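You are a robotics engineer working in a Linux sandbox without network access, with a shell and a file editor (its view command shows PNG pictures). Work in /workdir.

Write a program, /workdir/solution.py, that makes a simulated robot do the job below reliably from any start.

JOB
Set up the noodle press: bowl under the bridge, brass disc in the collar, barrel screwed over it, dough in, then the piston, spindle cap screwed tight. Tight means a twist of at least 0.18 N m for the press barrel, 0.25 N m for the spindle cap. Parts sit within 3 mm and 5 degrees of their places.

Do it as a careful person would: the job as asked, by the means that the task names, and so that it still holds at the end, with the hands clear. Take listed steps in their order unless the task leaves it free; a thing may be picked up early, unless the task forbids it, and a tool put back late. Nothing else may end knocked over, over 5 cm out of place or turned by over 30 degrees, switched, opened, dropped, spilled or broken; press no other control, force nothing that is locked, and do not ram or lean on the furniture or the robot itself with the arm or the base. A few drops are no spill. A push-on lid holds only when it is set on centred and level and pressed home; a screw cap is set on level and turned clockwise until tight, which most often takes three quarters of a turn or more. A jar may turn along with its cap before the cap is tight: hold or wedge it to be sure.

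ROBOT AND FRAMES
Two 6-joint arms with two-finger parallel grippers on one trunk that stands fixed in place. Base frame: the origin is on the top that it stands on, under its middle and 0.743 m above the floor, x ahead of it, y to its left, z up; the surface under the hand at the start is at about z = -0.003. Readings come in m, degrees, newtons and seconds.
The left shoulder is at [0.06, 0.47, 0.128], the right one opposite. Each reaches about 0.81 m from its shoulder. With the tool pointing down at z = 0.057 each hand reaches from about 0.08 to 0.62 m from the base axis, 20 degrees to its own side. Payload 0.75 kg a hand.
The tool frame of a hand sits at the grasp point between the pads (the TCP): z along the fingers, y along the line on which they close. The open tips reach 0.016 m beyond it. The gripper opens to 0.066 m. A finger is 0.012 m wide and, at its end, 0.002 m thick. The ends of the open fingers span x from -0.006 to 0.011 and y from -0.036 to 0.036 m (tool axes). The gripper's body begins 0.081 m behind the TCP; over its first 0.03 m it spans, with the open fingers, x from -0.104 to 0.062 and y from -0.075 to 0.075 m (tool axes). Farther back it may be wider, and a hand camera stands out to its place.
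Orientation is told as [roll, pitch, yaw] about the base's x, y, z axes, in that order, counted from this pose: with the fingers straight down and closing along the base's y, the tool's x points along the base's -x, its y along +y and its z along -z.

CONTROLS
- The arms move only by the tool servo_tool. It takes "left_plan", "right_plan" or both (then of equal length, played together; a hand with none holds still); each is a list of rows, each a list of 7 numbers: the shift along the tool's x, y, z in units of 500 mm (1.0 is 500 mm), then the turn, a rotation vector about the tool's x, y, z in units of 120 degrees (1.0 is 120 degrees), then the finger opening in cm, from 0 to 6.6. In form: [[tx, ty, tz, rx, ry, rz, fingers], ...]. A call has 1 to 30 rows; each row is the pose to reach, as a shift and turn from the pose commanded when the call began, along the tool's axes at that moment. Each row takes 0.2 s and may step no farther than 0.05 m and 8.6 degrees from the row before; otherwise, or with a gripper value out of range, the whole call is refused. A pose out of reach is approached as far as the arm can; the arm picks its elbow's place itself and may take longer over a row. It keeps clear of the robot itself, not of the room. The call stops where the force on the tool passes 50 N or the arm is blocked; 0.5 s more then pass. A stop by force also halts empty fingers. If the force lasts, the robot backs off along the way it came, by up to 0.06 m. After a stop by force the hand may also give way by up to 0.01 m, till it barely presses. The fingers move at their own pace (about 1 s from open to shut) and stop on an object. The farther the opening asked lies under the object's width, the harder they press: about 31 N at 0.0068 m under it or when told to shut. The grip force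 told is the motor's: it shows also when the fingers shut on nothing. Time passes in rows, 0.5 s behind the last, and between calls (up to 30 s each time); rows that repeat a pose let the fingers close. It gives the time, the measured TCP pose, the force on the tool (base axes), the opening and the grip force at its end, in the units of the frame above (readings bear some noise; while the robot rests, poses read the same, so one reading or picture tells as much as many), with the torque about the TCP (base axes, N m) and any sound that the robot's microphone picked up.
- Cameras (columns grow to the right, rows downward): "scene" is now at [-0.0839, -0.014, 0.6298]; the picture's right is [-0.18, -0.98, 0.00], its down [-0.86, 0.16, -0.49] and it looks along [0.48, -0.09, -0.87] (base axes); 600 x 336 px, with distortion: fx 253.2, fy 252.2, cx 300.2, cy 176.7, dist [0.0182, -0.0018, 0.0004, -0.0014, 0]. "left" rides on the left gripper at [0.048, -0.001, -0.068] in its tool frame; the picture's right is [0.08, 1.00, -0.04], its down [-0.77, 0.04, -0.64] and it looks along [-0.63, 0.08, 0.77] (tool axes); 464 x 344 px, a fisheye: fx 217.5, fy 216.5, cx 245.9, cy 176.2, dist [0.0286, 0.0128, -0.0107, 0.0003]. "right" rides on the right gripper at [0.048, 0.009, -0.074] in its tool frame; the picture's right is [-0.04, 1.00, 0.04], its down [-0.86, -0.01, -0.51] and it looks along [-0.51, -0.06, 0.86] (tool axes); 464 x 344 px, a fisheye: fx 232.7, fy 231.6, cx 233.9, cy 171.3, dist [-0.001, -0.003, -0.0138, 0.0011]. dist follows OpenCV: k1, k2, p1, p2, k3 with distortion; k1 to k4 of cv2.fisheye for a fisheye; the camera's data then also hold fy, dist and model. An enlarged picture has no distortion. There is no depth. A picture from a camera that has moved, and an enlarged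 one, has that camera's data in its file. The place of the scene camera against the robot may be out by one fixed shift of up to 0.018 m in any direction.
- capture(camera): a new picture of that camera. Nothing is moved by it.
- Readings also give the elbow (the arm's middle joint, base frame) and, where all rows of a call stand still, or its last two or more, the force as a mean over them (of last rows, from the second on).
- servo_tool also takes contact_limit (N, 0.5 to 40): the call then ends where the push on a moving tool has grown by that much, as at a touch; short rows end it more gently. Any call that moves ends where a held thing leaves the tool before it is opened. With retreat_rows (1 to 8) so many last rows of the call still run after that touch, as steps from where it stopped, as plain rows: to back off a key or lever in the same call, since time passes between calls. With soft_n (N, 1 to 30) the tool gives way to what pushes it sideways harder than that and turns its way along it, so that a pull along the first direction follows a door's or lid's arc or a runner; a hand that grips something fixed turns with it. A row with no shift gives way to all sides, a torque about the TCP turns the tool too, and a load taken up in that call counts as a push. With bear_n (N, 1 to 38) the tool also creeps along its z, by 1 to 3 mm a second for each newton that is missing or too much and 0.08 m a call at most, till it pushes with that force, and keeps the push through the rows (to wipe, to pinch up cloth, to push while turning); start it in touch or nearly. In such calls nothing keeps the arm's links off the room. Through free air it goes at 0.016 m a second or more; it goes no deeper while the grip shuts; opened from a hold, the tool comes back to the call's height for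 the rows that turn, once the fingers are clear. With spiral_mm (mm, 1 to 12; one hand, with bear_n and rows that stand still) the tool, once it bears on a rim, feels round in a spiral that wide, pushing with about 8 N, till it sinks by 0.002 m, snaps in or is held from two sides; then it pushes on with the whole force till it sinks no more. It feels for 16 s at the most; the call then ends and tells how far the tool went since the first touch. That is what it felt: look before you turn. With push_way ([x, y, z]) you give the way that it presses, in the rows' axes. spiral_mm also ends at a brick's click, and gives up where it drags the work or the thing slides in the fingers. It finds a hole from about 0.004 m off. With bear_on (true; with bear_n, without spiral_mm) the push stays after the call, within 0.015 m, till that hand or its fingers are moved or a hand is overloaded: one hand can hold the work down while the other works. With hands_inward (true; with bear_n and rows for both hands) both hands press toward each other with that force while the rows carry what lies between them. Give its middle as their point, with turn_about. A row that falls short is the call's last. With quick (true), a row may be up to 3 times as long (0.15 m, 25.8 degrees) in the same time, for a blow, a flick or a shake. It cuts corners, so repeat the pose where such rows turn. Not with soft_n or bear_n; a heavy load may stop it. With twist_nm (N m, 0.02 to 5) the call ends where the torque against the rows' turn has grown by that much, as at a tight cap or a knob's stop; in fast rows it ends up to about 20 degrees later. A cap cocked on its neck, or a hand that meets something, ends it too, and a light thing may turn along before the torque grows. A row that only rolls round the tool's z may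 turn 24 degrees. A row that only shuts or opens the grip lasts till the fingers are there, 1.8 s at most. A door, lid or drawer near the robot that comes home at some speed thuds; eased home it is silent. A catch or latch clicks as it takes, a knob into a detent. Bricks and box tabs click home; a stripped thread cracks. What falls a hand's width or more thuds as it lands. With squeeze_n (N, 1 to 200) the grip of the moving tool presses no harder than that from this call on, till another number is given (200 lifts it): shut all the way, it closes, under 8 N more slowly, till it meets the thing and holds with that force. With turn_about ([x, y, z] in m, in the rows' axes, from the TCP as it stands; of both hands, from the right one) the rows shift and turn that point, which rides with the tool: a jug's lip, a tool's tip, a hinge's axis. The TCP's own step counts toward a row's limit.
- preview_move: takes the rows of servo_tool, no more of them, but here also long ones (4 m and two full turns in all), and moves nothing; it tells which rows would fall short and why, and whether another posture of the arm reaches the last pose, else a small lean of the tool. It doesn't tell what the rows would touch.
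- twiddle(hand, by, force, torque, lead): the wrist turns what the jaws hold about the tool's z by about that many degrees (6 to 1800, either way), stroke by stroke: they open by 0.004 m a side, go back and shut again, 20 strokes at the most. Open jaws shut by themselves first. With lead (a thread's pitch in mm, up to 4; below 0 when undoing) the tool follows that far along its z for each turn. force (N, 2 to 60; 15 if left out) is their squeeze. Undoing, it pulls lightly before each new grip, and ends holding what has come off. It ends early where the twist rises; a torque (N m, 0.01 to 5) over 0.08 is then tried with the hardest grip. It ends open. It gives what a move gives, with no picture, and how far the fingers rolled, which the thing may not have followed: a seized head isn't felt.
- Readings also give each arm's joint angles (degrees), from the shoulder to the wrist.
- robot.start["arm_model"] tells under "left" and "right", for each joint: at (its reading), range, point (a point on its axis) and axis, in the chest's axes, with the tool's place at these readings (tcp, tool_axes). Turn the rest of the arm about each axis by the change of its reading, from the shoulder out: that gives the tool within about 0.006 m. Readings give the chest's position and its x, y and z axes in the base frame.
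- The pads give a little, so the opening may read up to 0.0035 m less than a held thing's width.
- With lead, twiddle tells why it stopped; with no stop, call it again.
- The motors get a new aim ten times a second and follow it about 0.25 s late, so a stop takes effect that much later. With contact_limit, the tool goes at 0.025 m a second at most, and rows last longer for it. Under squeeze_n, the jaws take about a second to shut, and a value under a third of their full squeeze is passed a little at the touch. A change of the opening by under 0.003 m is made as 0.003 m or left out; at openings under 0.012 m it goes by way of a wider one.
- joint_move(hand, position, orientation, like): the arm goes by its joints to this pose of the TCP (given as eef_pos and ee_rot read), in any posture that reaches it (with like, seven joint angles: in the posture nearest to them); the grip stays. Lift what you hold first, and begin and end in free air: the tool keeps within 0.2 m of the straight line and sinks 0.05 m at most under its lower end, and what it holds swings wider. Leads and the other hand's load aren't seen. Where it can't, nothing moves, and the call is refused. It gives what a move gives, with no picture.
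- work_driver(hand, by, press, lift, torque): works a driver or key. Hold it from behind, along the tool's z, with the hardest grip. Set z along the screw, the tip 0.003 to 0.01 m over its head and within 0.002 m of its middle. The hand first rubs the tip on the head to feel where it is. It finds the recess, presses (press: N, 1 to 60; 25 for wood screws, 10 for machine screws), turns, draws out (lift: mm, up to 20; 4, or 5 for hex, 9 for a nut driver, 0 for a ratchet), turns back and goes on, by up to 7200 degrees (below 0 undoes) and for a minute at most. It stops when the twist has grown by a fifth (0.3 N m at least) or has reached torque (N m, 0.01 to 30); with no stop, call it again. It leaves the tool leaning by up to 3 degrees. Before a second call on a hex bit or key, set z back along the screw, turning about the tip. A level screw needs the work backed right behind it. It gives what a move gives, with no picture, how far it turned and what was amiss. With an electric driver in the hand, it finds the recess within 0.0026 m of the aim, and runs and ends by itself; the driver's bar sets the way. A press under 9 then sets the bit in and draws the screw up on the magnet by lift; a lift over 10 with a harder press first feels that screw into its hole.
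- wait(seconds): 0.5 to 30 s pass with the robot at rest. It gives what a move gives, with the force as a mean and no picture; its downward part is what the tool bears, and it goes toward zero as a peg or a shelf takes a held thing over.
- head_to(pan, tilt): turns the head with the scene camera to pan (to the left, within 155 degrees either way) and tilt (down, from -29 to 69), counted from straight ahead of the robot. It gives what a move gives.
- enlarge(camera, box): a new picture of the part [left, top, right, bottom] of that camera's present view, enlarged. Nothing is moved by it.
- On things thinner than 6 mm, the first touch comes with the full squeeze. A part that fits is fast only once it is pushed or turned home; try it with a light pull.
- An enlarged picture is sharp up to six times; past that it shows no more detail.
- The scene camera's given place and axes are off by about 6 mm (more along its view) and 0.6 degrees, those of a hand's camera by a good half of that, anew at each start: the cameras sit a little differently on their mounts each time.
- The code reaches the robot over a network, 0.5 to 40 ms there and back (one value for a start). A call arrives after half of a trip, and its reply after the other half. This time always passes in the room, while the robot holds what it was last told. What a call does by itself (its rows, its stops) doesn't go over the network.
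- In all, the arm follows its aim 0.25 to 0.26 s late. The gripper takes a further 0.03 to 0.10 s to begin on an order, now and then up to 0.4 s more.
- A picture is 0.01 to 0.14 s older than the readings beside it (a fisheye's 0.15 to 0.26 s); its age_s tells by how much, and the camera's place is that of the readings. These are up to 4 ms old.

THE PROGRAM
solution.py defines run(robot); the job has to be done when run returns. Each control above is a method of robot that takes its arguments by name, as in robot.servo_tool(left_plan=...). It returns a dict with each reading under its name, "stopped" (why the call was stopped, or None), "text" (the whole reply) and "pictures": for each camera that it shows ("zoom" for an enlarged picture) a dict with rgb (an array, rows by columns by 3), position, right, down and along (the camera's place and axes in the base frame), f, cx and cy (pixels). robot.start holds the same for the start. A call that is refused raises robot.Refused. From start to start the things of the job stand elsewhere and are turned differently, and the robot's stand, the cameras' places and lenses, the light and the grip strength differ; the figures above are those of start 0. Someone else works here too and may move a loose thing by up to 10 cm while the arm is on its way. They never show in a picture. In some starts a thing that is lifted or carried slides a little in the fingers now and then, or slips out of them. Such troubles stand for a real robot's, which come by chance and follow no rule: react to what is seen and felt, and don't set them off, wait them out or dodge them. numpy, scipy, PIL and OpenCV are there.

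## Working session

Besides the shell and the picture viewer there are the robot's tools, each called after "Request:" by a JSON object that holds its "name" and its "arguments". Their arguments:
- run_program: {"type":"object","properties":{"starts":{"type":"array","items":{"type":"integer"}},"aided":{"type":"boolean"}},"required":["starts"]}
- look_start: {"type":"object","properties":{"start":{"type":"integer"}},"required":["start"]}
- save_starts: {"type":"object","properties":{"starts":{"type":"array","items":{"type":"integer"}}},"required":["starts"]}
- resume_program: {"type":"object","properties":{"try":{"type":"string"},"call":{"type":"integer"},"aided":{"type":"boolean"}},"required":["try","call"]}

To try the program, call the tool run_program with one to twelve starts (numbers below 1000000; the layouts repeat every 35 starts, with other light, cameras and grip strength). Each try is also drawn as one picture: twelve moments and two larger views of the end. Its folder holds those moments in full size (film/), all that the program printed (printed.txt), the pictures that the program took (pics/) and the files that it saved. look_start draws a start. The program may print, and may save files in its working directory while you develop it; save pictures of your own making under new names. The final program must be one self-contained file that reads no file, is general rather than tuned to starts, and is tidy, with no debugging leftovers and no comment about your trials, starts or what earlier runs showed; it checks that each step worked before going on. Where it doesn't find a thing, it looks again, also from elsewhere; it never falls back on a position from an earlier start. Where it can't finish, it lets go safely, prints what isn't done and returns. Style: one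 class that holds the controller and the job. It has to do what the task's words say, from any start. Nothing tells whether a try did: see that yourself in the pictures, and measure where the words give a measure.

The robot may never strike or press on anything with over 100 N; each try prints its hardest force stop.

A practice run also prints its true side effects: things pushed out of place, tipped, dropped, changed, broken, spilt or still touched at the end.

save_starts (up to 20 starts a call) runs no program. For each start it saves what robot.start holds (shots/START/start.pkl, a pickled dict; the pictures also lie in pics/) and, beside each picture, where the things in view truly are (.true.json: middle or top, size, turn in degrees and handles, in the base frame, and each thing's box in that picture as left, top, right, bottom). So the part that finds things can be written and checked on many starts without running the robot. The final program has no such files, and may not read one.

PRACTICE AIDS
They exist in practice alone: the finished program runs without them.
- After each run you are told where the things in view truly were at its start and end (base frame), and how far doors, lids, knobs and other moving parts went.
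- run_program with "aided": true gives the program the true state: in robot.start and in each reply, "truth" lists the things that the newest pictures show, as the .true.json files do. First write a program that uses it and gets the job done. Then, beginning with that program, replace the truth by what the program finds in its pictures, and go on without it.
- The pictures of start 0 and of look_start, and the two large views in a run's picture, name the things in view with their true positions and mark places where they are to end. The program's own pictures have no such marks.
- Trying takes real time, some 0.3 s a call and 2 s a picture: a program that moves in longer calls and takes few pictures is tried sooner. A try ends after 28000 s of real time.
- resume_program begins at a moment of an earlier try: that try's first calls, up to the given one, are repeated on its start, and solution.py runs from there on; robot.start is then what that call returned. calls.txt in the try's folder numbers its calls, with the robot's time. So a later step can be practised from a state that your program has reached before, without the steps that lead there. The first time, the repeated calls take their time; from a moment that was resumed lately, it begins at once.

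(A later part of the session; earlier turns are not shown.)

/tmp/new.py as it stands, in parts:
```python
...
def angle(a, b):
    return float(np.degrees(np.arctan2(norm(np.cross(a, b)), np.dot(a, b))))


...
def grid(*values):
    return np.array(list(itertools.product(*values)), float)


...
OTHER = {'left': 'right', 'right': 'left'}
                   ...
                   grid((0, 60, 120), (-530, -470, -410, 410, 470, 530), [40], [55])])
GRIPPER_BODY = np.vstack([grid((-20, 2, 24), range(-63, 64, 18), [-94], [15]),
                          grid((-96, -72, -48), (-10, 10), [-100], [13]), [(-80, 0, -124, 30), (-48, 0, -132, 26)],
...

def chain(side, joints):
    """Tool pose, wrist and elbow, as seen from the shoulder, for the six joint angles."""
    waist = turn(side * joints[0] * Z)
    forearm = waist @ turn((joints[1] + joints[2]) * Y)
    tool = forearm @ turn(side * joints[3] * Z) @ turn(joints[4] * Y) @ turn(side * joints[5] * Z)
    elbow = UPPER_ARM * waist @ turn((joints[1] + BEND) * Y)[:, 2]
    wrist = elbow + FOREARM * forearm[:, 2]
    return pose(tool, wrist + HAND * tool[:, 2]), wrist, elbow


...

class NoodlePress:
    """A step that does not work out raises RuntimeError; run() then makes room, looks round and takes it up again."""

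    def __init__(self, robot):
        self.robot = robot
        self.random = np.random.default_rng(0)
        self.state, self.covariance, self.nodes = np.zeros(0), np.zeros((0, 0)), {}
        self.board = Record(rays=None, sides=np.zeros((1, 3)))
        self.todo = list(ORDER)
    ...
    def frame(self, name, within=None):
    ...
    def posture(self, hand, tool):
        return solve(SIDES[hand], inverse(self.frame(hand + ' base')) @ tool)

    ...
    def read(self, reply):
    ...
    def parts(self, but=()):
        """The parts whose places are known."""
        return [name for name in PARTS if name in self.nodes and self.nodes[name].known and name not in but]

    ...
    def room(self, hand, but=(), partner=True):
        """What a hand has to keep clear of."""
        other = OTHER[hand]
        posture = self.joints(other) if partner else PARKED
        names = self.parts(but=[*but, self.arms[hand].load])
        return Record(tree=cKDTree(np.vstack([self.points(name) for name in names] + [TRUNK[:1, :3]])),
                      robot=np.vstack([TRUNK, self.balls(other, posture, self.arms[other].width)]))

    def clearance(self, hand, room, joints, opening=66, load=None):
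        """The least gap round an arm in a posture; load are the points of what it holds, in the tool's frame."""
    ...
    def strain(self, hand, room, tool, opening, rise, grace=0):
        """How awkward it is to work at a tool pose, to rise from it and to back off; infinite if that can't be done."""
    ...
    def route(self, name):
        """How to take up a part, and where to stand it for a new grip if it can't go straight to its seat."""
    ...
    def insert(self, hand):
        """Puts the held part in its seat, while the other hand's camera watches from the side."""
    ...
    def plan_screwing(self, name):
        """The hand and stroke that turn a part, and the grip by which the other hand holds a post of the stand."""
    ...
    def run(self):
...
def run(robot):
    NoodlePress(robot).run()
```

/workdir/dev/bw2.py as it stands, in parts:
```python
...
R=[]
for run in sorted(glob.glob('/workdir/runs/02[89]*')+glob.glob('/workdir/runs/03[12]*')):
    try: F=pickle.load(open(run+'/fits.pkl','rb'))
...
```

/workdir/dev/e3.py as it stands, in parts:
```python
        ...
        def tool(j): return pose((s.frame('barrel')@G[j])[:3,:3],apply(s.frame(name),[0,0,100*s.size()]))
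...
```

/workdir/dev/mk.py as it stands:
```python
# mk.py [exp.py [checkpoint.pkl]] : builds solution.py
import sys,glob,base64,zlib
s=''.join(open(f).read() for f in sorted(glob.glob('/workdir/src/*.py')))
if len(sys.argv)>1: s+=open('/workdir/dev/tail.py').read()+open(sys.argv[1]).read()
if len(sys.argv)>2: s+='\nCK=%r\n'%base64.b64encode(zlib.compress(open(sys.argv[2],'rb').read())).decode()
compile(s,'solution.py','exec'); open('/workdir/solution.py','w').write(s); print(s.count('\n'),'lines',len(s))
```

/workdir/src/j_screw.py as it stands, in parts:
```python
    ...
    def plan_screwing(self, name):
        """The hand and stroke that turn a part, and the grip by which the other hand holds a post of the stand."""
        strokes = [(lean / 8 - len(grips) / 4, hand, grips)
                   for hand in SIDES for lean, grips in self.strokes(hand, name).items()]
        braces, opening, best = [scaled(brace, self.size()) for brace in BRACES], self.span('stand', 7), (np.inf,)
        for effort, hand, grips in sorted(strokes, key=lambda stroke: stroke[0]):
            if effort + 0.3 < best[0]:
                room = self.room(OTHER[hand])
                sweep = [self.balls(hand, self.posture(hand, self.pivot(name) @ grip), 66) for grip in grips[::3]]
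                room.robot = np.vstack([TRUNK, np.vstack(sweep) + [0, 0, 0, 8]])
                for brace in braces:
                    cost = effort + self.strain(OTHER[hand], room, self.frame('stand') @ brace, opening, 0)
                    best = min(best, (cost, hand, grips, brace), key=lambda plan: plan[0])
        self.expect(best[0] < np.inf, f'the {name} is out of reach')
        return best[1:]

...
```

```bash
cd /workdir && cmp solution.py dev/final_a.py && cat > dev/br.py <<'EOF'
import glob,pickle,sys,time,numpy as np
from multiprocessing import Pool
V=[]
for m in (0,5):
    g={}; exec(open('/tmp/new.py').read(),g); g['GRIPPER_BODY']=g['GRIPPER_BODY']+[0,0,0,m]; V.append(g)
B={}; exec(open('/tmp/new.py').read(),B); B['FINGER']=B['FINGER'][-1:]
def load(g,f):
    s=g['NoodlePress'].__new__(g['NoodlePress']); s.tried=[]; vars(s).update(pickle.load(open(f,'rb'))[0]); return s
def body(f,hand,tool,but=()):
    s=load(B,f); room=s.room(hand,but=but,partner=False)
    return min(s.clearance(hand,room,s.posture(hand,tool@B['shift'](0,0,-b)),24) for b in range(0,56,11))
def one(run):
    out=[]
    for f in sorted(glob.glob(run+'/ck_*.pkl'),key=lambda f:int(f.split('_')[-2]))[2:]:
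        name=f.split('_')[-1][:-4]; r=[]
        for g in V:
            s=load(g,f)
            if name not in s.parts() or (r and r[0][-1]>14): break
            if s.nodes[name].parent:
                try: hand,grips,brace=s.plan_screwing(name)
                except RuntimeError: r.append(('none',0)); continue
                r.append(('screw',hand[0],len(grips),round(180-g['angle'](grips[0][:3,2],g['Z'])),round(180-g['angle'](brace[:3,2],g['Z'])),round(body(f,g['OTHER'][hand],s.frame('stand')@brace))))
            else:
                c,h,spot=s.route(name)
                r.append(('inf',0) if h is None else (round(float(c),1),h.hand[0],h.lean,spot is not None,round(min(body(f,h.hand,s.frame(name)@h.grip),99))))
        if len(r)>1: out.append(f'{name} {r[0]}->{r[1]}'.replace("'",'').replace(',',''))
    print(run[-11:],*out,sep=' | ',flush=True)
runs={int(r.split('start')[1])%35:r for r in sorted(glob.glob('/workdir/runs/02[89]*')+glob.glob('/workdir/runs/03[12]*'))}
with Pool(2) as p: p.map(one,list(runs.values()),1)
EOF
timeout 570 python3 dev/br.py 2>&1 | cut -c1-330
```

```text
031_start47 | barrel (1.8 l 45 False 12)->(1.8 l 45 False 12)
028_start14 | cap (3.1 l 60 False 10)->(3.3 l -60 False 12)
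028_start18 | cap (3.1 l 60 False 6)->(3.4 l -60 False 13)
028_start20 | piston (1.1 l 15 False 14)->(1.1 l 15 False 14) | cap (4.2 r -60 False 7)->(4.6 l 75 False 20) | cap (screw r 56 10 30 13)->(screw r 56 10 30 13)
028_start23 | barrel (2.4 l -45 False 13)->(2.4 l -45 False 13) | cap (2.9 l 60 False 10)->(3.1 l 60 False 10)
028_start29 | barrel (3.0 r -45 False 6)->(4.3 l -60 False 7)
/028_start5 | barrel (3.2 l -45 False 2)->(3.2 l -60 False 12)
032_start38 | cap (3.2 l 60 False 5)->(3.3 l -60 False 17)
/028_start7 | barrel (3.2 l 45 False 5)->(5.1 l 60 False 41) | dough (2.6 l 30 False 11)->(2.6 l 30 False 27) | cap (3.4 r 60 False 8)->(3.4 l 60 False 13)
032_start41 | barrel (5.5 l -90 False 11)->(5.6 l -90 False 11) | barrel (screw l 56 0 75 11)->(screw l 56 0 75 11) | cap (2.9 l 60 False 8)->(3.1 l -60 False 16)
/028_start8 | cap (3.0 l 60 False 9)->(3.3 l -60 False 17) | cap (screw r 56 0 60 2)->(screw r 56 0 60 37)
032_start44 | barrel (3.0 l -60 False 8)->(3.6 l -60 False 8)
029_start10 | barrel (3.4 r -30 False 2)->(4.0 r -60 False 8)
029_start11
032_start52 | barrel (2.3 l 45 False 9)->(2.5 l 45 False 9) | cap (2.6 l -45 False 8)->(2.9 l 60 False 26) | cap (screw l 56 0 45 4)->(screw l 56 0 60 21)
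032_start86 | barrel (1.8 l -30 False 8)->(1.9 l 45 False 27) | barrel (screw l 56 0 60 7)->(screw l 56 0 60 7) | cap (screw r 56 0 60 6)->(screw r 56 0 60 15)
029_start19 | disc (2.9 r 30 False 8)->(2.9 r 30 False 16) | barrel (2.9 l 45 False 10)->(2.9 l 45 False 12) | barrel (screw r 56 0 75 1)->(screw r 56 0 75 16) | cap (screw r 56 0 45 6)->(screw r 56 0 60 23)
032_start37 | barrel (4.4 r -75 False 6)->(5.7 r -75 False 6) | cap (3.6 l 60 False 10)->(3.7 l 60 False 10)
031_start57
029_start21 | barrel (2.3 l -45 False 7)->(2.7 l -45 False 11)
029_start24 | barrel (2.0 l 45 False 11)->(2.0 l 45 False 11) | barrel (screw r 56 0 60 14)->(screw r 56 0 60 14) | cap (3.7 l 60 False 4)->(4.4 l -60 False 12)
029_start25
029_start34 | barrel (2.1 l 45 False 11)->(2.2 l 45 False 11) | cap (3.6 l 60 False 13)->(3.6 l 60 False 13)
029_start39 | barrel (3.0 l -45 False 6)->(3.4 l -60 False 31) | cap (4.5 l -75 False 7)->(5.6 l -75 False 7)
031_start27 | barrel (2.4 l 45 False 7)->(3.0 l 60 False 23) | cap (4.4 l 60 False 2)->(4.6 l 75 False 44)
031_start28 | cap (3.0 l 60 False 9)->(3.3 l 60 False 9)
032_start65 | barrel (2.5 l -45 False 9)->(2.6 l -45 False 13) | barrel (screw r 56 0 60 4)->(screw r 56 0 60 44) | cap (3.7 l -60 False 13)->(3.7 l -60 False 13)
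031_start31 | barrel (2.4 l 45 False 7)->(3.0 l 60 False 45) | dough (3.3 r -45 False 12)->(3.3 r -45 False 12) | cap (2.9 l 60 False 12)->(2.9 l 60 False 12)
032_start67 | bridge (inf 0)->(inf 0) | cap (3.2 l 60 False 9)->(3.2 l -60 False 14)
031_start33 | barrel (2.4 l 45 False 5)->(2.7 l -45 False 16) | cap (3.9 l 60 False 6)->(4.6 l 60 False 6) | cap (screw r 56 10 60 4)->(screw r 56 10 45 7)
032_start71 | bowl (0.3 r 0 False 8)->(0.4 r 0 False 31) | barrel (4.4 l -75 False 8)->(4.8 l -75 False 8) | cap (5.3 l -60 False 4)->(5.9 l 75 False 18)
032_start83 | barrel (1.9 l 45 False 6)->(3.0 l 60 False 26) | dough (2.2 l 45 False 13)->(2.2 l 45 False 13) | cap (5.3 l -75 False 5)->(6.0 l 90 False 15)
032_start50 | dough (1.8 r 30 False 10)->(1.8 r 30 False 10)
032_start70 | barrel (2.1 l 45 False 7)->(2.4 l 45 False 10)
```

```bash
cd /workdir && python3 - <<'EOF'
import sys; sys.path.insert(0,'/workdir/dev'); from ed import *
cut('e',"GRIPPER_BODY = ","\n\n\ndef chain","""# Balls (x, y, z, radius) round the gripper's body, with some room to spare for the sag of the arm.
GRIPPER_BODY = np.vstack([grid((-20, 2, 24), range(-63, 64, 18), [-94], [20]),
                          grid((-96, -72, -48), (-10, 10), [-100], [18]), [(-80, 0, -124, 35), (-48, 0, -132, 31)],
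                          [(48, 0, -98, 19), (55, -8, -79, 28), (55, 10, -79, 28)],
                          grid([0], [0], (-125, -160, -200), [43])])""")
EOF
python3 dev/mk.py && cp solution.py /tmp/new.py && cp dev/final_a.py solution.py && cat > /tmp/sp.py <<'EOF'
import glob,pickle
from multiprocessing import Pool
exec(open('/tmp/new.py').read())
def one(run):
    out=run[-2:]
    for name in ('barrel','cap'):
        fs=sorted(glob.glob(run+f'/ck_*_{name}.pkl'),key=lambda f:int(f.split('_')[-2]))
        if not fs: continue
        s=NoodlePress.__new__(NoodlePress); vars(s).update(pickle.load(open(fs[-1],'rb'))[0])
        if not s.nodes[name].parent: continue
        try: hand,grips,brace=s.plan_screwing(name)
        except RuntimeError: out+=' NONE'; continue
        o=OTHER[hand]; out+=f" {hand[0]}{len(grips)}/{180-angle(grips[0][:3,2],Z):.0f}/{180-angle(brace[:3,2],Z):.0f}/{s.strain(o,s.room(o),s.frame('stand')@brace,24,0):.1f}"
    return out
runs={int(r.split('start')[1])%35:r for r in sorted(glob.glob('/workdir/runs/02[89]*')+glob.glob('/workdir/runs/03[12]*'))}
with Pool(2) as p: print(' | '.join(p.map(one,list(runs.values()),1)))
EOF
timeout 500 python3 /tmp/sp.py
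```

```text
1485 lines 78748
47 r56/0/60/1.4 l56/0/60/1.4 | 14 r56/0/60/1.1 r56/0/60/1.1 | 18 r56/0/60/1.5 r56/20/60/1.2 | 20 l56/0/60/1.2 r56/10/30/1.2 | 23 l56/0/60/2.3 l56/0/60/1.2 | 29 r56/0/60/1.9 r56/10/30/1.5 | 38 l56/0/60/1.4 r56/10/45/1.4 | t5 l56/0/60/0.9 r56/0/60/1.1 | 41 l56/0/75/5.1 l56/0/60/2.8 | t7 r56/0/75/3.6 r56/0/60/1.3 | t8 l56/0/60/1.6 r56/0/60/1.9 | 44 l56/10/60/2.2 l36/0/45/1.0 | 10 r56/0/60/1.9 r56/0/60/1.9 | 11 l56/0/60/1.6 l56/10/60/1.4 | 86 l56/0/60/1.4 r56/0/60/2.1 | 52 l56/0/60/1.8 l56/0/60/1.3 | 19 r56/0/75/4.1 r56/0/60/1.8 | 37 r56/0/60/1.9 r56/10/60/1.7 | 21 l56/0/60/1.5 r56/0/60/1.6 | 57 l56/0/60/1.3 l56/0/60/1.4 | 24 r56/0/60/1.6 r56/0/60/1.2 | 25 l56/0/60/2.1 r56/10/60/1.5 | 34 r56/0/60/1.5 r56/0/30/1.6 | 39 l56/0/60/1.2 l56/0/60/1.4 | 27 l56/0/60/1.2 l56/0/45/1.1 | 28 l56/0/60/1.4 l56/10/60/0.8 | 65 r56/0/60/1.6 r56/0/45/1.9 | 31 l56/0/60/1.6 l56/0/60/1.4 | 67 l56/0/60/2.0 l56/10/60/1.6 | 33 r56/0/60/1.5 r56/10/45/1.7 | 71 l56/0/60/1.6 l56/0/60/1.8 | 83 l56/0/60/1.7 l56/10/60/1.6 | 50 r56/0/60/2.8 r56/10/45/2.3 | 70 r56/0/60/1.9 r56/0/30/2.2
```

```bash
cd /workdir && python3 - <<'EOF'
import sys; sys.path.insert(0,'/workdir/dev'); from ed import *
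sub('j',"strokes = [(lean / 8 - len(grips) / 4, hand, grips)","strokes = [(lean / 8 - len(grips) / 4 + 8 * (len(grips) < 40), hand, grips)")
EOF
python3 dev/mk.py dev/full.py
```

```text
1586 lines 86237
```

Request:
{"name": "run_program", "arguments": {"starts": [140,141,142,143,146,147,149,152,153,155,157,159], "aided": true}}

```text
start 140: the program ran to its end; ended at 1132 s after 826 calls; force stops 0; side effects: none; picture: runs/037_start140/film.png
truly, at the start (base frame, m): noodle press stand middle [0.188, -0.08, 0.051], turned 43.0 degrees; blue-rimmed bowl middle [0.157, -0.283, 0.028], turned 125.0 degrees; press bridge middle [0.39, -0.171, 0.015], turned 63.0 degrees; brass noodle disc middle [0.457, 0.087, 0.014], turned -85.0 degrees; rice dough roll middle [0.359, 0.248, 0.027], turned 150.0 degrees; green piston middle [0.505, 0.23, 0.018], turned 15.0 degrees; press barrel middle [0.245, 0.126, 0.032], turned 83.0 degrees; spindle cap middle [0.271, 0.32, 0.017], turned -86.0 degrees; slotted steel disc middle [0.419, 0.003, 0.014], turned 80.0 degrees; blue board middle [0.308, -0.058, 0.002], turned 80.0 degrees
truly, at the end (base frame, m): noodle press stand middle [0.189, -0.082, 0.051], turned 42.0 degrees; blue-rimmed bowl middle [0.19, -0.081, 0.041], turned 93.0 degrees; press bridge middle [0.188, -0.082, 0.08], turned 42.0 degrees; brass noodle disc middle [0.189, -0.082, 0.09], turned -153.0 degrees; rice dough roll middle [0.187, -0.083, 0.118], turned 75.0 degrees; green piston middle [0.187, -0.082, 0.149], turned -55.0 degrees; press barrel middle [0.188, -0.082, 0.125], turned -67.0 degrees; spindle cap middle [0.188, -0.082, 0.207], turned -86.0 degrees; red gift box left inner wall middle [0.394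, 0.631, -0.002], turned to -0.0 degrees (shut 90.0, open 0.0); red gift box left wall top middle [0.395, 0.663, -0.002], turned to -0.0 degrees (shut 90.0, open 0.0); red gift box left outer wall middle [0.396, 0.695, -0.002], turned to -0.0 degrees (shut 90.0, open 0.0); red gift box left back ear middle [0.32, 0.71, -0.002], turned to 0.0 degrees (shut 90.0, open 0.0); red gift box left lid wing middle [0.242, 0.721, -0.002], turned to 0.0 degrees (shut 90.0, open 0.0); red gift box left front ear middle [0.474, 0.704, -0.002], turned to -0.0 degrees (shut 90.0, open 0.0); red gift box back wall middle [0.322, 0.812, -0.002], turned to -0.0 degrees (shut 90.0, open 0.0); red gift box middle [0.401, 0.808, -0.002], turned 88.0 degrees
truly, parts that move: red gift box left inner wall turns from 90 (shut) to 0 (open) degrees: -0 at the start, -0 to -0 on the way, -0 at the end; red gift box left wall top turns from 90 (shut) to 0 (open) degrees: -0 at the start, -0 to -0 on the way, -0 at the end; red gift box left outer wall turns from 90 (shut) to 0 (open) degrees: -0 at the start, -0 to -0 on the way, -0 at the end; red gift box left back ear turns from 90 (shut) to 0 (open) degrees: 0 at the start, 0 to 0 on the way, 0 at the end; red gift box left lid wing turns from 90 (shut) to 0 (open) degrees: 0 at the start, 0 to 0 on the way, 0 at the end; red gift box left front ear turns from 90 (shut) to 0 (open) degrees: -0 at the start, -0 to -0 on the way, -0 at the end; red gift box back wall turns from 90 (shut) to 0 (open) degrees: -0 at the start, -0 to -0 on the way, -0 at the end
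Setback: stopped in row 4 (left hand): the held thing left the tool; the commanded pose is now the measured one
Setback: the disc does not sit right
Setback: the disc is not in the hand
The noodle press is set up.

start 141: the simulator could not run this start; take another

start 142: the program ran to its end; ended at 1114 s after 785 calls; force stops 0; side effects: none; picture: runs/037_start142/film.png
truly, at the start (base frame, m): noodle press stand middle [0.359, -0.098, 0.048], turned 177.0 degrees; blue-rimmed bowl middle [0.229, -0.357, 0.025], turned -51.0 degrees; press bridge middle [0.15, -0.147, 0.01], turned 110.0 degrees; brass noodle disc middle [0.491, 0.198, 0.011], turned -119.0 degrees; rice dough roll middle [0.485, 0.053, 0.024], turned -120.0 degrees; green piston middle [0.365, 0.087, 0.015], turned -86.0 degrees; press barrel middle [0.312, 0.033, 0.029], turned 35.0 degrees; spindle cap middle [0.359, 0.322, 0.014], turned -74.0 degrees; blue board middle [0.332, -0.047, -0.001], turned 92.0 degrees; slotted steel disc middle [0.427, 0.035, 0.011], turned 92.0 degrees
truly, at the end (base frame, m): noodle press stand middle [0.36, -0.099, 0.048], turned 178.0 degrees; blue-rimmed bowl middle [0.36, -0.099, 0.038], turned -55.0 degrees; press bridge middle [0.36, -0.099, 0.077], turned -3.0 degrees; brass noodle disc middle [0.361, -0.099, 0.087], turned -120.0 degrees; rice dough roll middle [0.359, -0.098, 0.115], turned -124.0 degrees; green piston middle [0.361, -0.099, 0.147], turned -100.0 degrees; press barrel middle [0.36, -0.099, 0.122], turned 40.0 degrees; spindle cap middle [0.36, -0.099, 0.205], turned 16.0 degrees; red gift box left inner wall middle [0.343, 0.755, -0.005], turned to -0.0 degrees (shut 90.0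, open 0.0); red gift box left wall top middle [0.341, 0.787, -0.005], turned to -0.0 degrees (shut 90.0, open 0.0)
truly, parts that move: red gift box left inner wall turns from 90 (shut) to 0 (open) degrees: -0 at the start, -0 to -0 on the way, -0 at the end; red gift box left wall top turns from 90 (shut) to 0 (open) degrees: -0 at the start, -0 to -0 on the way, -0 at the end
Setback: the bridge is not where it was
The noodle press is set up.

start 143: the program ran to its end; ended at 1022 s after 740 calls; force stops 0; side effects: none; picture: runs/037_start143/film.png
truly, at the start (base frame, m): noodle press stand middle [0.219, -0.016, 0.053], turned -10.0 degrees; blue-rimmed bowl middle [0.242, -0.18, 0.03], turned 63.0 degrees; press bridge middle [0.458, -0.165, 0.017], turned 110.0 degrees; brass noodle disc middle [0.491, 0.184, 0.016], turned 107.0 degrees; rice dough roll middle [0.385, 0.179, 0.03], turned -36.0 degrees; green piston middle [0.484, 0.317, 0.02], turned 151.0 degrees; press barrel middle [0.388, -0.065, 0.035], turned 109.0 degrees; spindle cap middle [0.229, 0.32, 0.024], turned 170.0 degrees; slotted steel disc middle [0.447, 0.086, 0.016], turned 91.0 degrees; blue board middle [0.355, 0.002, 0.004], turned 91.0 degrees
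truly, at the end (base frame, m): noodle press stand middle [0.218, -0.016, 0.053], turned -10.0 degrees; blue-rimmed bowl middle [0.219, -0.017, 0.043], turned 84.0 degrees; press bridge middle [0.217, -0.016, 0.084], turned 170.0 degrees; brass noodle disc middle [0.218, -0.016, 0.094], turned 52.0 degrees; rice dough roll middle [0.217, -0.016, 0.123], turned -63.0 degrees; press barrel middle [0.216, -0.016, 0.131], turned 156.0 degrees; spindle cap middle [0.214, -0.016, 0.217], turned -12.0 degrees; red gift box left inner wall middle [0.378, 0.79, 0.001], turned to -0.0 degrees (shut 90.0, open 0.0)
truly, parts that move: red gift box left inner wall turns from 90 (shut) to 0 (open) degrees: -0 at the start, -0 to -0 on the way, -0 at the end
Setback: the disc is not where it was
The noodle press is set up.

start 146: the program ran to its end; ended at 1337 s after 966 calls; force stops 4, the hardest at 66 N; side effects: none; picture: runs/037_start146/film.png
truly, at the start (base frame, m): noodle press stand middle [0.254, 0.194, 0.051], turned -2.0 degrees; blue-rimmed bowl middle [0.253, -0.062, 0.027], turned -152.0 degrees; press bridge middle [0.421, -0.187, 0.014], turned 105.0 degrees; brass noodle disc middle [0.18, -0.164, 0.013], turned 119.0 degrees; rice dough roll middle [0.419, 0.154, 0.027], turned -145.0 degrees; green piston middle [0.498, 0.233, 0.017], turned 128.0 degrees; press barrel middle [0.275, 0.375, 0.023], turned -104.0 degrees; spindle cap middle [0.453, 0.331, 0.021], turned -175.0 degrees; slotted steel disc middle [0.437, 0.054, 0.013], turned 88.0 degrees
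truly, at the end (base frame, m): noodle press stand middle [0.254, 0.195, 0.051], turned -2.0 degrees; blue-rimmed bowl middle [0.255, 0.194, 0.04], turned -150.0 degrees; press bridge middle [0.254, 0.195, 0.082], turned 177.0 degrees; brass noodle disc middle [0.254, 0.196, 0.093], turned 147.0 degrees; rice dough roll middle [0.253, 0.197, 0.122], turned -156.0 degrees; green piston middle [0.253, 0.195, 0.155], turned 110.0 degrees; press barrel middle [0.254, 0.195, 0.13], turned 63.0 degrees; spindle cap middle [0.252, 0.195, 0.217], turned -152.0 degrees; red gift box left lid wing middle [0.346, 0.735, -0.003], turned to 0.0 degrees (shut 90.0, open 0.0); red gift box left back ear middle [0.419, 0.764, -0.003], turned to 0.0 degrees (shut 90.0, open 0.0); red gift box left inner wall middle [0.523, 0.731, -0.003], turned to -0.0 degrees (shut 90.0, open 0.0); red gift box left wall top middle [0.508, 0.759, -0.003], turned to -0.0 degrees (shut 90.0, open 0.0); red gift box tuck flap middle [0.238, 0.784, -0.003], turned to -0.0 degrees (shut 90.0, open 0.0)
truly, parts that move: red gift box left lid wing turns from 90 (shut) to 0 (open) degrees: 0 at the start, 0 to 0 on the way, 0 at the end; red gift box left back ear turns from 90 (shut) to 0 (open) degrees: 0 at the start, 0 to 0 on the way, 0 at the end; red gift box left inner wall turns from 90 (shut) to 0 (open) degrees: -0 at the start, -0 to -0 on the way, -0 at the end; red gift box tuck flap turns from 90 (shut) to 0 (open) degrees: -0 at the start, -0 to -0 on the way, -0 at the end; red gift box left wall top turns from 90 (shut) to 0 (open) degrees: -0 at the start, -0 to -0 on the way, -0 at the end; red gift box lid turns from 90 (shut) to 0 (open) degrees: -0 at the start, -0 to -0 on the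 way, -0 at the end; red gift box left outer wall turns from 90 (shut) to 0 (open) degrees: -0 at the start, -0 to -0 on the way, -0 at the end
Setback: the bridge is not where it was
Setback: stopped in row 3 (left hand): the force on the tool passed its limit at 66 N (the readings are from after the stop); the commanded pose is now the measured one
Setback: stopped in row 3 (left hand): the held thing left the tool; the commanded pose is now the measured one
Setback: stopped in row 4 (left hand): the force on the tool passed its limit at 50 N (the readings are from after the stop); the commanded pose is now the measured one
Setback: stopped in row 3 (left hand): the force on the tool passed its limit at 66 N (the readings are from after the stop); the commanded pose is now the measured one
Setback: stopped in row 3 (left hand): the force on the tool passed its limit at 50 N (the readings are from after the stop); the commanded pose is now the measured one
Setback: stopped in row 7 (right hand): the held thing left the tool; the commanded pose is now the measured one
Setback: stopped in row 7 (right hand): the held thing left the tool; the commanded pose is now the measured one
Setback: stopped in row 6 (left hand): the held thing left the tool; the commanded pose is now the measured one
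Setback: stopped in row 5 (left hand): the held thing left the tool; the commanded pose is now the measured one
The noodle press is set up.

start 147: the program ran to its end; ended at 1098 s after 811 calls; force stops 0; side effects: none; picture: runs/037_start147/film.png
truly, at the start (base frame, m): noodle press stand middle [0.208, -0.126, 0.052], turned -29.0 degrees; blue-rimmed bowl middle [0.24, -0.324, 0.029], turned 129.0 degrees; press bridge middle [0.417, -0.126, 0.016], turned -63.0 degrees; brass noodle disc middle [0.287, 0.181, 0.015], turned 119.0 degrees; rice dough roll middle [0.224, 0.359, 0.019], turned -76.0 degrees; green piston middle [0.448, 0.049, 0.019], turned -147.0 degrees; press barrel middle [0.309, 0.299, 0.024], turned 98.0 degrees; spindle cap middle [0.277, 0.069, 0.027], turned -118.0 degrees; blue board middle [0.307, -0.07, 0.003], turned 97.0 degrees; slotted steel disc middle [0.392, 0.022, 0.015], turned 97.0 degrees
truly, at the end (base frame, m): noodle press stand middle [0.209, -0.127, 0.052], turned -29.0 degrees; blue-rimmed bowl middle [0.21, -0.126, 0.042], turned 162.0 degrees; press bridge middle [0.209, -0.127, 0.082], turned -29.0 degrees; brass noodle disc middle [0.209, -0.127, 0.092], turned -96.0 degrees; rice dough roll middle [0.207, -0.128, 0.12], turned 146.0 degrees; green piston middle [0.209, -0.128, 0.152], turned -140.0 degrees; press barrel middle [0.209, -0.127, 0.127], turned -43.0 degrees; spindle cap middle [0.209, -0.127, 0.21], turned -46.0 degrees; red gift box left inner wall middle [0.284, 0.733, 0.0], turned to -0.0 degrees (shut 90.0, open 0.0); red gift box left wall top middle [0.281, 0.765, 0.0], turned to -0.0 degrees (shut 90.0, open 0.0); red gift box left outer wall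 middle [0.278, 0.798, 0.0], turned to -0.0 degrees (shut 90.0, open 0.0); red gift box left front ear middle [0.353, 0.817, 0.0], turned to -0.0 degrees (shut 90.0, open 0.0)
truly, parts that move: red gift box left inner wall turns from 90 (shut) to 0 (open) degrees: -0 at the start, -0 to -0 on the way, -0 at the end; red gift box left wall top turns from 90 (shut) to 0 (open) degrees: -0 at the start, -0 to -0 on the way, -0 at the end; red gift box left outer wall turns from 90 (shut) to 0 (open) degrees: -0 at the start, -0 to -0 on the way, -0 at the end; red gift box left front ear turns from 90 (shut) to 0 (open) degrees: -0 at the start, -0 to -0 on the way, -0 at the end
Setback: the disc does not sit right
The noodle press is set up.

start 149: the program ran to its end; ended at 1349 s after 996 calls; force stops 0; side effects: none; picture: runs/037_start149/film.png
truly, at the start (base frame, m): noodle press stand middle [0.154, 0.053, 0.046], turned -86.0 degrees; blue-rimmed bowl middle [0.214, -0.22, 0.025], turned -171.0 degrees; press bridge middle [0.441, -0.109, 0.012], turned 172.0 degrees; brass noodle disc middle [0.526, 0.309, 0.01], turned 151.0 degrees; rice dough roll middle [0.36, 0.183, 0.025], turned 108.0 degrees; green piston middle [0.472, 0.221, 0.015], turned 161.0 degrees; press barrel middle [0.331, -0.018, 0.03], turned -102.0 degrees; spindle cap middle [0.289, 0.371, 0.018], turned 33.0 degrees; blue board middle [0.333, 0.031, -0.002], turned 82.0 degrees; slotted steel disc middle [0.437, 0.098, 0.01], turned 82.0 degrees
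truly, at the end (base frame, m): noodle press stand middle [0.152, 0.052, 0.046], turned -88.0 degrees; blue-rimmed bowl middle [0.151, 0.052, 0.035], turned -54.0 degrees; press bridge middle [0.149, 0.052, 0.077], turned -88.0 degrees; brass noodle disc middle [0.147, 0.052, 0.087], turned 78.0 degrees; rice dough roll middle [0.142, 0.051, 0.115], turned 59.0 degrees; green piston middle [0.14, 0.053, 0.149], turned 114.0 degrees; press barrel middle [0.144, 0.052, 0.124], turned 138.0 degrees; spindle cap middle [0.135, 0.053, 0.209], turned -159.0 degrees; red gift box left inner wall middle [0.481, 0.757, -0.005], turned to -0.0 degrees (shut 90.0, open 0.0); slotted steel disc middle [0.437, 0.098, 0.01], turned 82.0 degrees
truly, parts that move: red gift box left inner wall turns from 90 (shut) to 0 (open) degrees: -0 at the start, -0 to -0 on the way, -0 at the end
Setback: the bowl does not sit right
Setback: the barrel is not screwed down tight
Setback: stopped in row 2 (left hand): the held thing left the tool; the commanded pose is now the measured one
Setback: the cap is not screwed down tight
The noodle press is set up.

start 152: the program ran to its end; ended at 1096 s after 789 calls; force stops 0; side effects: none; picture: runs/037_start152/film.png
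truly, at the start (base frame, m): noodle press stand middle [0.181, 0.026, 0.046], turned -174.0 degrees; blue-rimmed bowl middle [0.299, -0.258, 0.023], turned 119.0 degrees; press bridge middle [0.406, -0.183, 0.01], turned -68.0 degrees; brass noodle disc middle [0.39, -0.027, 0.008], turned -138.0 degrees; rice dough roll middle [0.425, 0.206, 0.023], turned 160.0 degrees; green piston middle [0.459, -0.106, 0.013], turned 115.0 degrees; press barrel middle [0.256, 0.191, 0.028], turned 139.0 degrees; spindle cap middle [0.119, 0.28, 0.016], turned -91.0 degrees; blue board middle [0.303, -0.008, -0.004], turned 98.0 degrees; slotted steel disc middle [0.388, 0.086, 0.008], turned 98.0 degrees
truly, at the end (base frame, m): noodle press stand middle [0.18, 0.027, 0.046], turned -174.0 degrees; blue-rimmed bowl middle [0.181, 0.028, 0.036], turned -141.0 degrees; press bridge middle [0.181, 0.027, 0.078], turned 5.0 degrees; brass noodle disc middle [0.18, 0.027, 0.088], turned -121.0 degrees; rice dough roll middle [0.178, 0.026, 0.117], turned 109.0 degrees; green piston middle [0.18, 0.026, 0.151], turned 150.0 degrees; press barrel middle [0.18, 0.026, 0.126], turned -2.0 degrees; spindle cap middle [0.179, 0.026, 0.213], turned -49.0 degrees; red gift box left inner wall middle [0.363, 0.776, -0.007], turned to -0.0 degrees (shut 90.0, open 0.0); red gift box left wall top middle [0.362, 0.808, -0.007], turned to -0.0 degrees (shut 90.0, open 0.0); slotted steel disc middle [0.388, 0.086, 0.008], turned 98.0 degrees
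truly, parts that move: red gift box left inner wall turns from 90 (shut) to 0 (open) degrees: -0 at the start, -0 to -0 on the way, -0 at the end; red gift box left wall top turns from 90 (shut) to 0 (open) degrees: -0 at the start, -0 to -0 on the way, -0 at the end
The noodle press is set up.

start 153: the program ran to its end; ended at 1022 s after 744 calls; force stops 0; side effects: none; picture: runs/037_start153/film.png
truly, at the start (base frame, m): noodle press stand middle [0.271, 0.019, 0.049], turned 53.0 degrees; blue-rimmed bowl middle [0.264, -0.263, 0.027], turned -4.0 degrees; press bridge middle [0.414, -0.227, 0.014], turned -65.0 degrees; brass noodle disc middle [0.154, -0.223, 0.013], turned -74.0 degrees; rice dough roll middle [0.434, 0.314, 0.017], turned 72.0 degrees; green piston middle [0.452, 0.157, 0.017], turned 5.0 degrees; press barrel middle [0.327, 0.346, 0.021], turned 83.0 degrees; spindle cap middle [0.278, 0.16, 0.03], turned 8.0 degrees; blue board middle [0.314, -0.038, 0.001], turned 83.0 degrees; slotted steel disc middle [0.419, 0.031, 0.013], turned 83.0 degrees
truly, at the end (base frame, m): noodle press stand middle [0.271, 0.019, 0.049], turned 53.0 degrees; blue-rimmed bowl middle [0.273, 0.02, 0.039], turned 34.0 degrees; press bridge middle [0.271, 0.02, 0.079], turned -127.0 degrees; rice dough roll middle [0.274, 0.021, 0.116], turned 28.0 degrees; green piston middle [0.271, 0.019, 0.147], turned -25.0 degrees; press barrel middle [0.271, 0.02, 0.123], turned 21.0 degrees; spindle cap middle [0.271, 0.02, 0.205], turned -92.0 degrees; red gift box left inner wall middle [0.467, 0.707, -0.002], turned to -0.0 degrees (shut 90.0, open 0.0); red gift box left wall top middle [0.471, 0.739, -0.002], turned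 to -0.0 degrees (shut 90.0, open 0.0); red gift box left back ear middle [0.399, 0.792, -0.002], turned to 0.0 degrees (shut 90.0, open 0.0); red gift box left outer wall middle [0.474, 0.772, -0.002], turned to -0.0 degrees (shut 90.0, open 0.0)
truly, parts that move: red gift box left inner wall turns from 90 (shut) to 0 (open) degrees: -0 at the start, -0 to -0 on the way, -0 at the end; red gift box left wall top turns from 90 (shut) to 0 (open) degrees: -0 at the start, -0 to -0 on the way, -0 at the end; red gift box left back ear turns from 90 (shut) to 0 (open) degrees: 0 at the start, 0 to 0 on the way, 0 at the end; red gift box left outer wall turns from 90 (shut) to 0 (open) degrees: -0 at the start, -0 to -0 on the way, -0 at the end; red gift box left lid wing turns from 90 (shut) to 0 (open) degrees: 0 at the start, 0 to 0 on the way, 0 at the end
The noodle press is set up.

start 155: the program ran to its end; ended at 1201 s after 856 calls; force stops 0; side effects: none; picture: runs/037_start155/film.png
truly, at the start (base frame, m): noodle press stand middle [0.447, -0.208, 0.053], turned 113.0 degrees; blue-rimmed bowl middle [0.185, -0.208, 0.028], turned -135.0 degrees; press bridge middle [0.396, 0.002, 0.015], turned 89.0 degrees; brass noodle disc middle [0.459, 0.019, 0.013], turned -83.0 degrees; rice dough roll middle [0.092, 0.183, 0.019], turned 135.0 degrees; green piston middle [0.444, 0.297, 0.014], turned 33.0 degrees; press barrel middle [0.321, 0.211, 0.033], turned -130.0 degrees; spindle cap middle [0.33, 0.414, 0.018], turned 84.0 degrees; blue board middle [0.303, 0.029, 0.001], turned 99.0 degrees; slotted steel disc middle [0.382, 0.124, 0.013], turned 99.0 degrees
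truly, at the end (base frame, m): noodle press stand middle [0.447, -0.209, 0.053], turned 113.0 degrees; blue-rimmed bowl middle [0.446, -0.209, 0.042], turned -158.0 degrees; press bridge middle [0.447, -0.209, 0.084], turned 112.0 degrees; brass noodle disc middle [0.446, -0.208, 0.094], turned -86.0 degrees; rice dough roll middle [0.446, -0.206, 0.124], turned 76.0 degrees; press barrel middle [0.447, -0.209, 0.132], turned -84.0 degrees; spindle cap middle [0.447, -0.209, 0.219], turned -105.0 degrees; slotted steel disc middle [0.382, 0.124, 0.013], turned 99.0 degrees
truly, parts that move: red gift box left inner wall turns from 90 (shut) to 0 (open) degrees: -0 at the start, -0 to -0 on the way, -0 at the end; red gift box left wall top turns from 90 (shut) to 0 (open) degrees: -0 at the start, -0 to -0 on the way, -0 at the end
Setback: the bridge is not where it was
The noodle press is set up.

start 157: the program ran to its end; ended at 991 s after 721 calls; force stops 0; side effects: none; picture: runs/037_start157/film.png
truly, at the start (base frame, m): noodle press stand middle [0.2, 0.032, 0.054], turned -159.0 degrees; blue-rimmed bowl middle [0.228, -0.185, 0.03], turned 144.0 degrees; press bridge middle [0.366, -0.245, 0.016], turned -99.0 degrees; brass noodle disc middle [0.426, -0.05, 0.015], turned 122.0 degrees; rice dough roll middle [0.443, 0.374, 0.019], turned 129.0 degrees; green piston middle [0.436, 0.282, 0.019], turned -123.0 degrees; press barrel middle [0.345, 0.215, 0.034], turned 17.0 degrees; spindle cap middle [0.268, 0.297, 0.027], turned 150.0 degrees; blue board middle [0.315, 0.028, 0.002], turned 79.0 degrees; slotted steel disc middle [0.423, 0.087, 0.015], turned 79.0 degrees
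truly, at the end (base frame, m): noodle press stand middle [0.2, 0.034, 0.054], turned -159.0 degrees; blue-rimmed bowl middle [0.199, 0.034, 0.044], turned -151.0 degrees; press bridge middle [0.2, 0.034, 0.086], turned -160.0 degrees; brass noodle disc middle [0.2, 0.033, 0.096], turned 158.0 degrees; rice dough roll middle [0.198, 0.032, 0.126], turned 79.0 degrees; green piston middle [0.2, 0.034, 0.16], turned -177.0 degrees; press barrel middle [0.2, 0.034, 0.134], turned -27.0 degrees; spindle cap middle [0.2, 0.034, 0.222], turned 40.0 degrees; red gift box left inner wall middle [0.433, 0.748, -0.001], turned to -0.0 degrees (shut 90.0, open 0.0); slotted steel disc middle [0.424, 0.087, 0.015], turned 79.0 degrees; red gift box left wall top middle [0.434, 0.78, -0.001], turned to -0.0 degrees (shut 90.0, open 0.0)
truly, parts that move: red gift box left inner wall turns from 90 (shut) to 0 (open) degrees: -0 at the start, -0 to -0 on the way, -0 at the end; red gift box left wall top turns from 90 (shut) to 0 (open) degrees: -0 at the start, -0 to -0 on the way, -0 at the end; red gift box left outer wall turns from 90 (shut) to 0 (open) degrees: -0 at the start, -0 to -0 on the way, -0 at the end
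The noodle press is set up.

start 159: the program ran to its end; ended at 1074 s after 768 calls; force stops 0; side effects: none; picture: runs/037_start159/film.png
truly, at the start (base frame, m): noodle press stand middle [0.252, -0.189, 0.056], turned -15.0 degrees; blue-rimmed bowl middle [0.247, -0.374, 0.032], turned -80.0 degrees; press bridge middle [0.377, -0.369, 0.019], turned -68.0 degrees; brass noodle disc middle [0.455, 0.042, 0.017], turned -180.0 degrees; rice dough roll middle [0.348, -0.039, 0.032], turned -131.0 degrees; green piston middle [0.281, 0.123, 0.022], turned 138.0 degrees; press barrel middle [0.336, 0.31, 0.027], turned 116.0 degrees; spindle cap middle [0.21, 0.033, 0.03], turned -53.0 degrees; slotted steel disc middle [0.418, -0.041, 0.017], turned 95.0 degrees; blue board middle [0.332, -0.128, 0.005], turned 95.0 degrees
truly, at the end (base frame, m): noodle press stand middle [0.252, -0.19, 0.056], turned -15.0 degrees; blue-rimmed bowl middle [0.253, -0.19, 0.046], turned -81.0 degrees; press bridge middle [0.251, -0.19, 0.088], turned -15.0 degrees; brass noodle disc middle [0.251, -0.19, 0.099], turned -180.0 degrees; rice dough roll middle [0.252, -0.191, 0.128], turned -136.0 degrees; green piston middle [0.25, -0.19, 0.161], turned 73.0 degrees; press barrel middle [0.251, -0.19, 0.136], turned -62.0 degrees; spindle cap middle [0.251, -0.19, 0.223], turned 103.0 degrees; red gift box left inner wall middle [0.434, 0.669, 0.002], turned to -0.0 degrees (shut 90.0, open 0.0); red gift box left wall top middle [0.434, 0.701, 0.002], turned to -0.0 degrees (shut 90.0, open 0.0); red gift box left back ear middle [0.357, 0.746, 0.002], turned to 0.0 degrees (shut 90.0, open 0.0); red gift box left outer wall middle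 [0.434, 0.734, 0.002], turned to -0.0 degrees (shut 90.0, open 0.0); red gift box left lid wing middle [0.279, 0.754, 0.002], turned to 0.0 degrees (shut 90.0, open 0.0); blue board middle [0.332, -0.129, 0.005], turned 95.0 degrees; red gift box left front ear middle [0.511, 0.745, 0.002], turned to -0.0 degrees (shut 90.0, open 0.0)
truly, parts that move: red gift box left inner wall turns from 90 (shut) to 0 (open) degrees: -0 at the start, -0 to -0 on the way, -0 at the end; red gift box left wall top turns from 90 (shut) to 0 (open) degrees: -0 at the start, -0 to -0 on the way, -0 at the end; red gift box left back ear turns from 90 (shut) to 0 (open) degrees: 0 at the start, 0 to 0 on the way, 0 at the end; red gift box left outer wall turns from 90 (shut) to 0 (open) degrees: -0 at the start, -0 to -0 on the way, -0 at the end; red gift box left lid wing turns from 90 (shut) to 0 (open) degrees: 0 at the start, 0 to 0 on the way, 0 at the end; red gift box left front ear turns from 90 (shut) to 0 (open) degrees: -0 at the start, -0 to -0 on the way, -0 at the end
The noodle press is set up.
```

```bash
cd /workdir && cp dev/final_a.py solution.py; grep -E "^== |^= .*(route|seek|screwing|stroke)" runs/037_start146/log.txt | sed 's/real[0-9]* cpu[0-9]* top[0-9.]* size[0-9.]* //; s/(the readings are[^)]*//' | cut -c1-190 | tail -n +8
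```

```text
== 105 t175.5 SETBACK the bridge is not where it was pick grasp sight
== 106 t180.7 checkpoint bridge
= 120 seek scene [('bridge', [401.0, -110.0, 6.0], 1)]
= route bridge cost 3.8 ('left', 30) None
== 130 t208.8 SETBACK stopped in row 3 (left hand): the force on the tool passed its limit at 66 N (the readings insert carry travel move send expect
== 133 t213.1 SETBACK stopped in row 3 (left hand): the held thing left the tool unload put_back travel move send expect
== 137 t223.3 checkpoint bridge
= 151 seek scene [('bridge', [404.0, -111.0, 6.0], 1)]
= route bridge cost 4.1 ('left', 30) None
== 162 t253.8 SETBACK stopped in row 4 (left hand): the force on the tool passed its limit at 50 N (the readings insert carry travel move send expect
== 172 t270.2 checkpoint bridge
= route bridge cost 5.3 ('left', 30) None
== 192 t293.5 SETBACK stopped in row 3 (left hand): the force on the tool passed its limit at 66 N (the readings insert carry travel move send expect
== 203 t310.9 checkpoint bridge
= route bridge cost 5.9 ('left', 30) None
== 221 t329.2 SETBACK stopped in row 3 (left hand): the force on the tool passed its limit at 50 N (the readings insert carry travel move send expect
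== 231 t345.3 checkpoint bridge
= route bridge cost 5.3 ('right', 15) [220. 0. 4.69]
== 248 t364.0 SETBACK stopped in row 7 (right hand): the held thing left the tool pick reach move send expect
== 252 t373.2 checkpoint bridge
= 266 seek scene [('bridge', [408.0, -122.0, 5.0], 1)]
= route bridge cost 6.0 ('right', 15) [220. 0. 3.98]
== 276 t399.8 SETBACK stopped in row 7 (right hand): the held thing left the tool pick reach move send expect
== 280 t409.2 checkpoint bridge
= 294 seek scene [('bridge', [403.0, -124.0, 5.0], 1)]
= route bridge cost 6.3 ('right', 0) [220. 0. 3.88]
== 314 t455.5 checkpoint bridge
= route bridge cost 0.8 ('left', 0) None
== 353 t512.0 checkpoint disc
= route disc cost 2.8 ('left', 30) None
== 388 t560.9 checkpoint barrel
= route barrel cost 8.4 ('left', 90) None
== 424 t620.7 checkpoint barrel
= 429 screwing barrel left 56 0 (75, np.True_)
= 505 stroke 330.0 False [0.1 0.2 1.9]
= 573 stroke 285.0 True [-0.1 0. 0.4]
== 580 t808.8 checkpoint dough
= route dough cost 0.3 ('left', 0) None
== 616 t868.1 checkpoint piston
= route piston cost 0.5 ('left', 0) None
== 650 t921.2 checkpoint cap
= route cap cost 3.3 ('left', 60) None
== 663 t939.6 SETBACK stopped in row 6 (left hand): the held thing left the tool insert carry travel move send expect
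== 667 t948.9 checkpoint cap
= 676 seek scene [('cap', [430.0, 287.0, 37.0], 110)]
= route cap cost 3.9 ('left', 60) None
== 684 t972.9 SETBACK stopped in row 5 (left hand): the held thing left the tool pick reach move send expect
== 688 t981.8 checkpoint cap
= 697 seek scene [('cap', [431.0, 287.0, 37.0], 110)]
= route cap cost 4.5 ('left', 75) None
== 781 t1106.7 checkpoint cap
= 783 screwing cap left 56 0 (60, np.False_)
= 855 stroke 267.0 False [-0.3 -0.5 2.3]
= 905 stroke 177.0 False [-0.4 -0.6 1.4]
= 959 stroke 162.0 True [-0.1 -0.2 0.7]
== 966 t1337.4 end []
```

```bash
cd /workdir && grep -E "SETBACK|^= .*(screwing|stroke|wind|seated (barrel|cap))" runs/037_start149/log.txt | cut -c1-170
```

```text
== 100 t187.8 SETBACK the bowl does not sit right insert expect
= 248 seated barrel True [0.5 -0.3 5.3] 0.0
= 254 seated barrel True [0. -0.1 5.] 0.2
= 262 screwing barrel left 56 10 (75, np.True_)
= 347 wind n72 med6 max33 18 26 19 25 20 29 27 26 27 23 18 21 16 25 | F [-2. 5. 9.] brace [0. 0. 0.]
= 350 stroke 273.0 True [0. -0. 3.6]
= 354 seated barrel False [0. 0.1 3.1] 0.1
== 354 t535.5 SETBACK the barrel is not screwed down tight screw expect
= 362 screwing barrel left 56 10 (75, np.True_)
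= 460 wind n84 med6 max21 7 10 9 13 13 13 2 1 5 5 9 0 6 -1 | F [-1. 6. 0.] brace [-1. 1. -0.]
= 463 stroke 331.5 False [-0. -0.1 1.5]
= 534 wind n65 med3 max62 34 28 27 39 30 42 30 42 32 46 41 44 35 62 | F [-3. 8. 4.] brace [-0. 0. -0.]
= 537 stroke 271.5 True [-0. -0.1 0.2]
= 541 seated barrel True [0. 0.1 0.1] 0.3
= 641 seated cap True [-0.2 0.1 4.7] 0.3
= 647 seated cap True [-0.2 0.1 4.7] 0.1
= 651 screwing cap left 56 30 (45, np.True_)
= 712 wind n49 med7 max23 5 11 8 8 23 15 21 21 22 16 13 19 11 14 | F [-1. 1. 3.] brace [-0. -0. -0.]
== 712 t992.3 SETBACK stopped in row 2 (left hand): the held thing left the tool screw stroke wind send expect
= 721 screwing cap left 56 30 (45, np.True_)
= 795 wind n62 med15 max59 26 31 39 37 32 33 37 46 50 56 57 50 55 59 | F [-5. 6. 6.] brace [0. -0. -0.]
= 798 stroke 163.5 True [-0.1 0. 3.8]
= 802 seated cap False [-0.4 -0.1 2.7] 1.3
== 802 t1105.3 SETBACK the cap is not screwed down tight screw expect
= 807 screwing cap left 56 30 (45, np.True_)
= 866 wind n48 med8 max19 6 11 9 19 12 18 10 18 16 13 12 19 16 12 | F [-2. 1. 3.] brace [-0. -0. -0.]
= 869 stroke 196.5 False [0.2 0. 1.9]
= 933 wind n59 med8 max34 32 22 34 34 27 23 25 26 20 18 11 1 9 10 | F [1. -0. 0.] brace [-0. -0. -0.]
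= 936 stroke 177.0 False [0.2 0. 1.1]
= 986 wind n44 med8 max59 5 19 28 21 27 28 37 33 41 46 36 45 49 59 | F [-2. 4. 0.] brace [-0. -0. -0.]
= 989 stroke 141.0 True [0.4 0. 0.5]
= 993 seated cap True [0. -0.1 -0.4] 1.2
```

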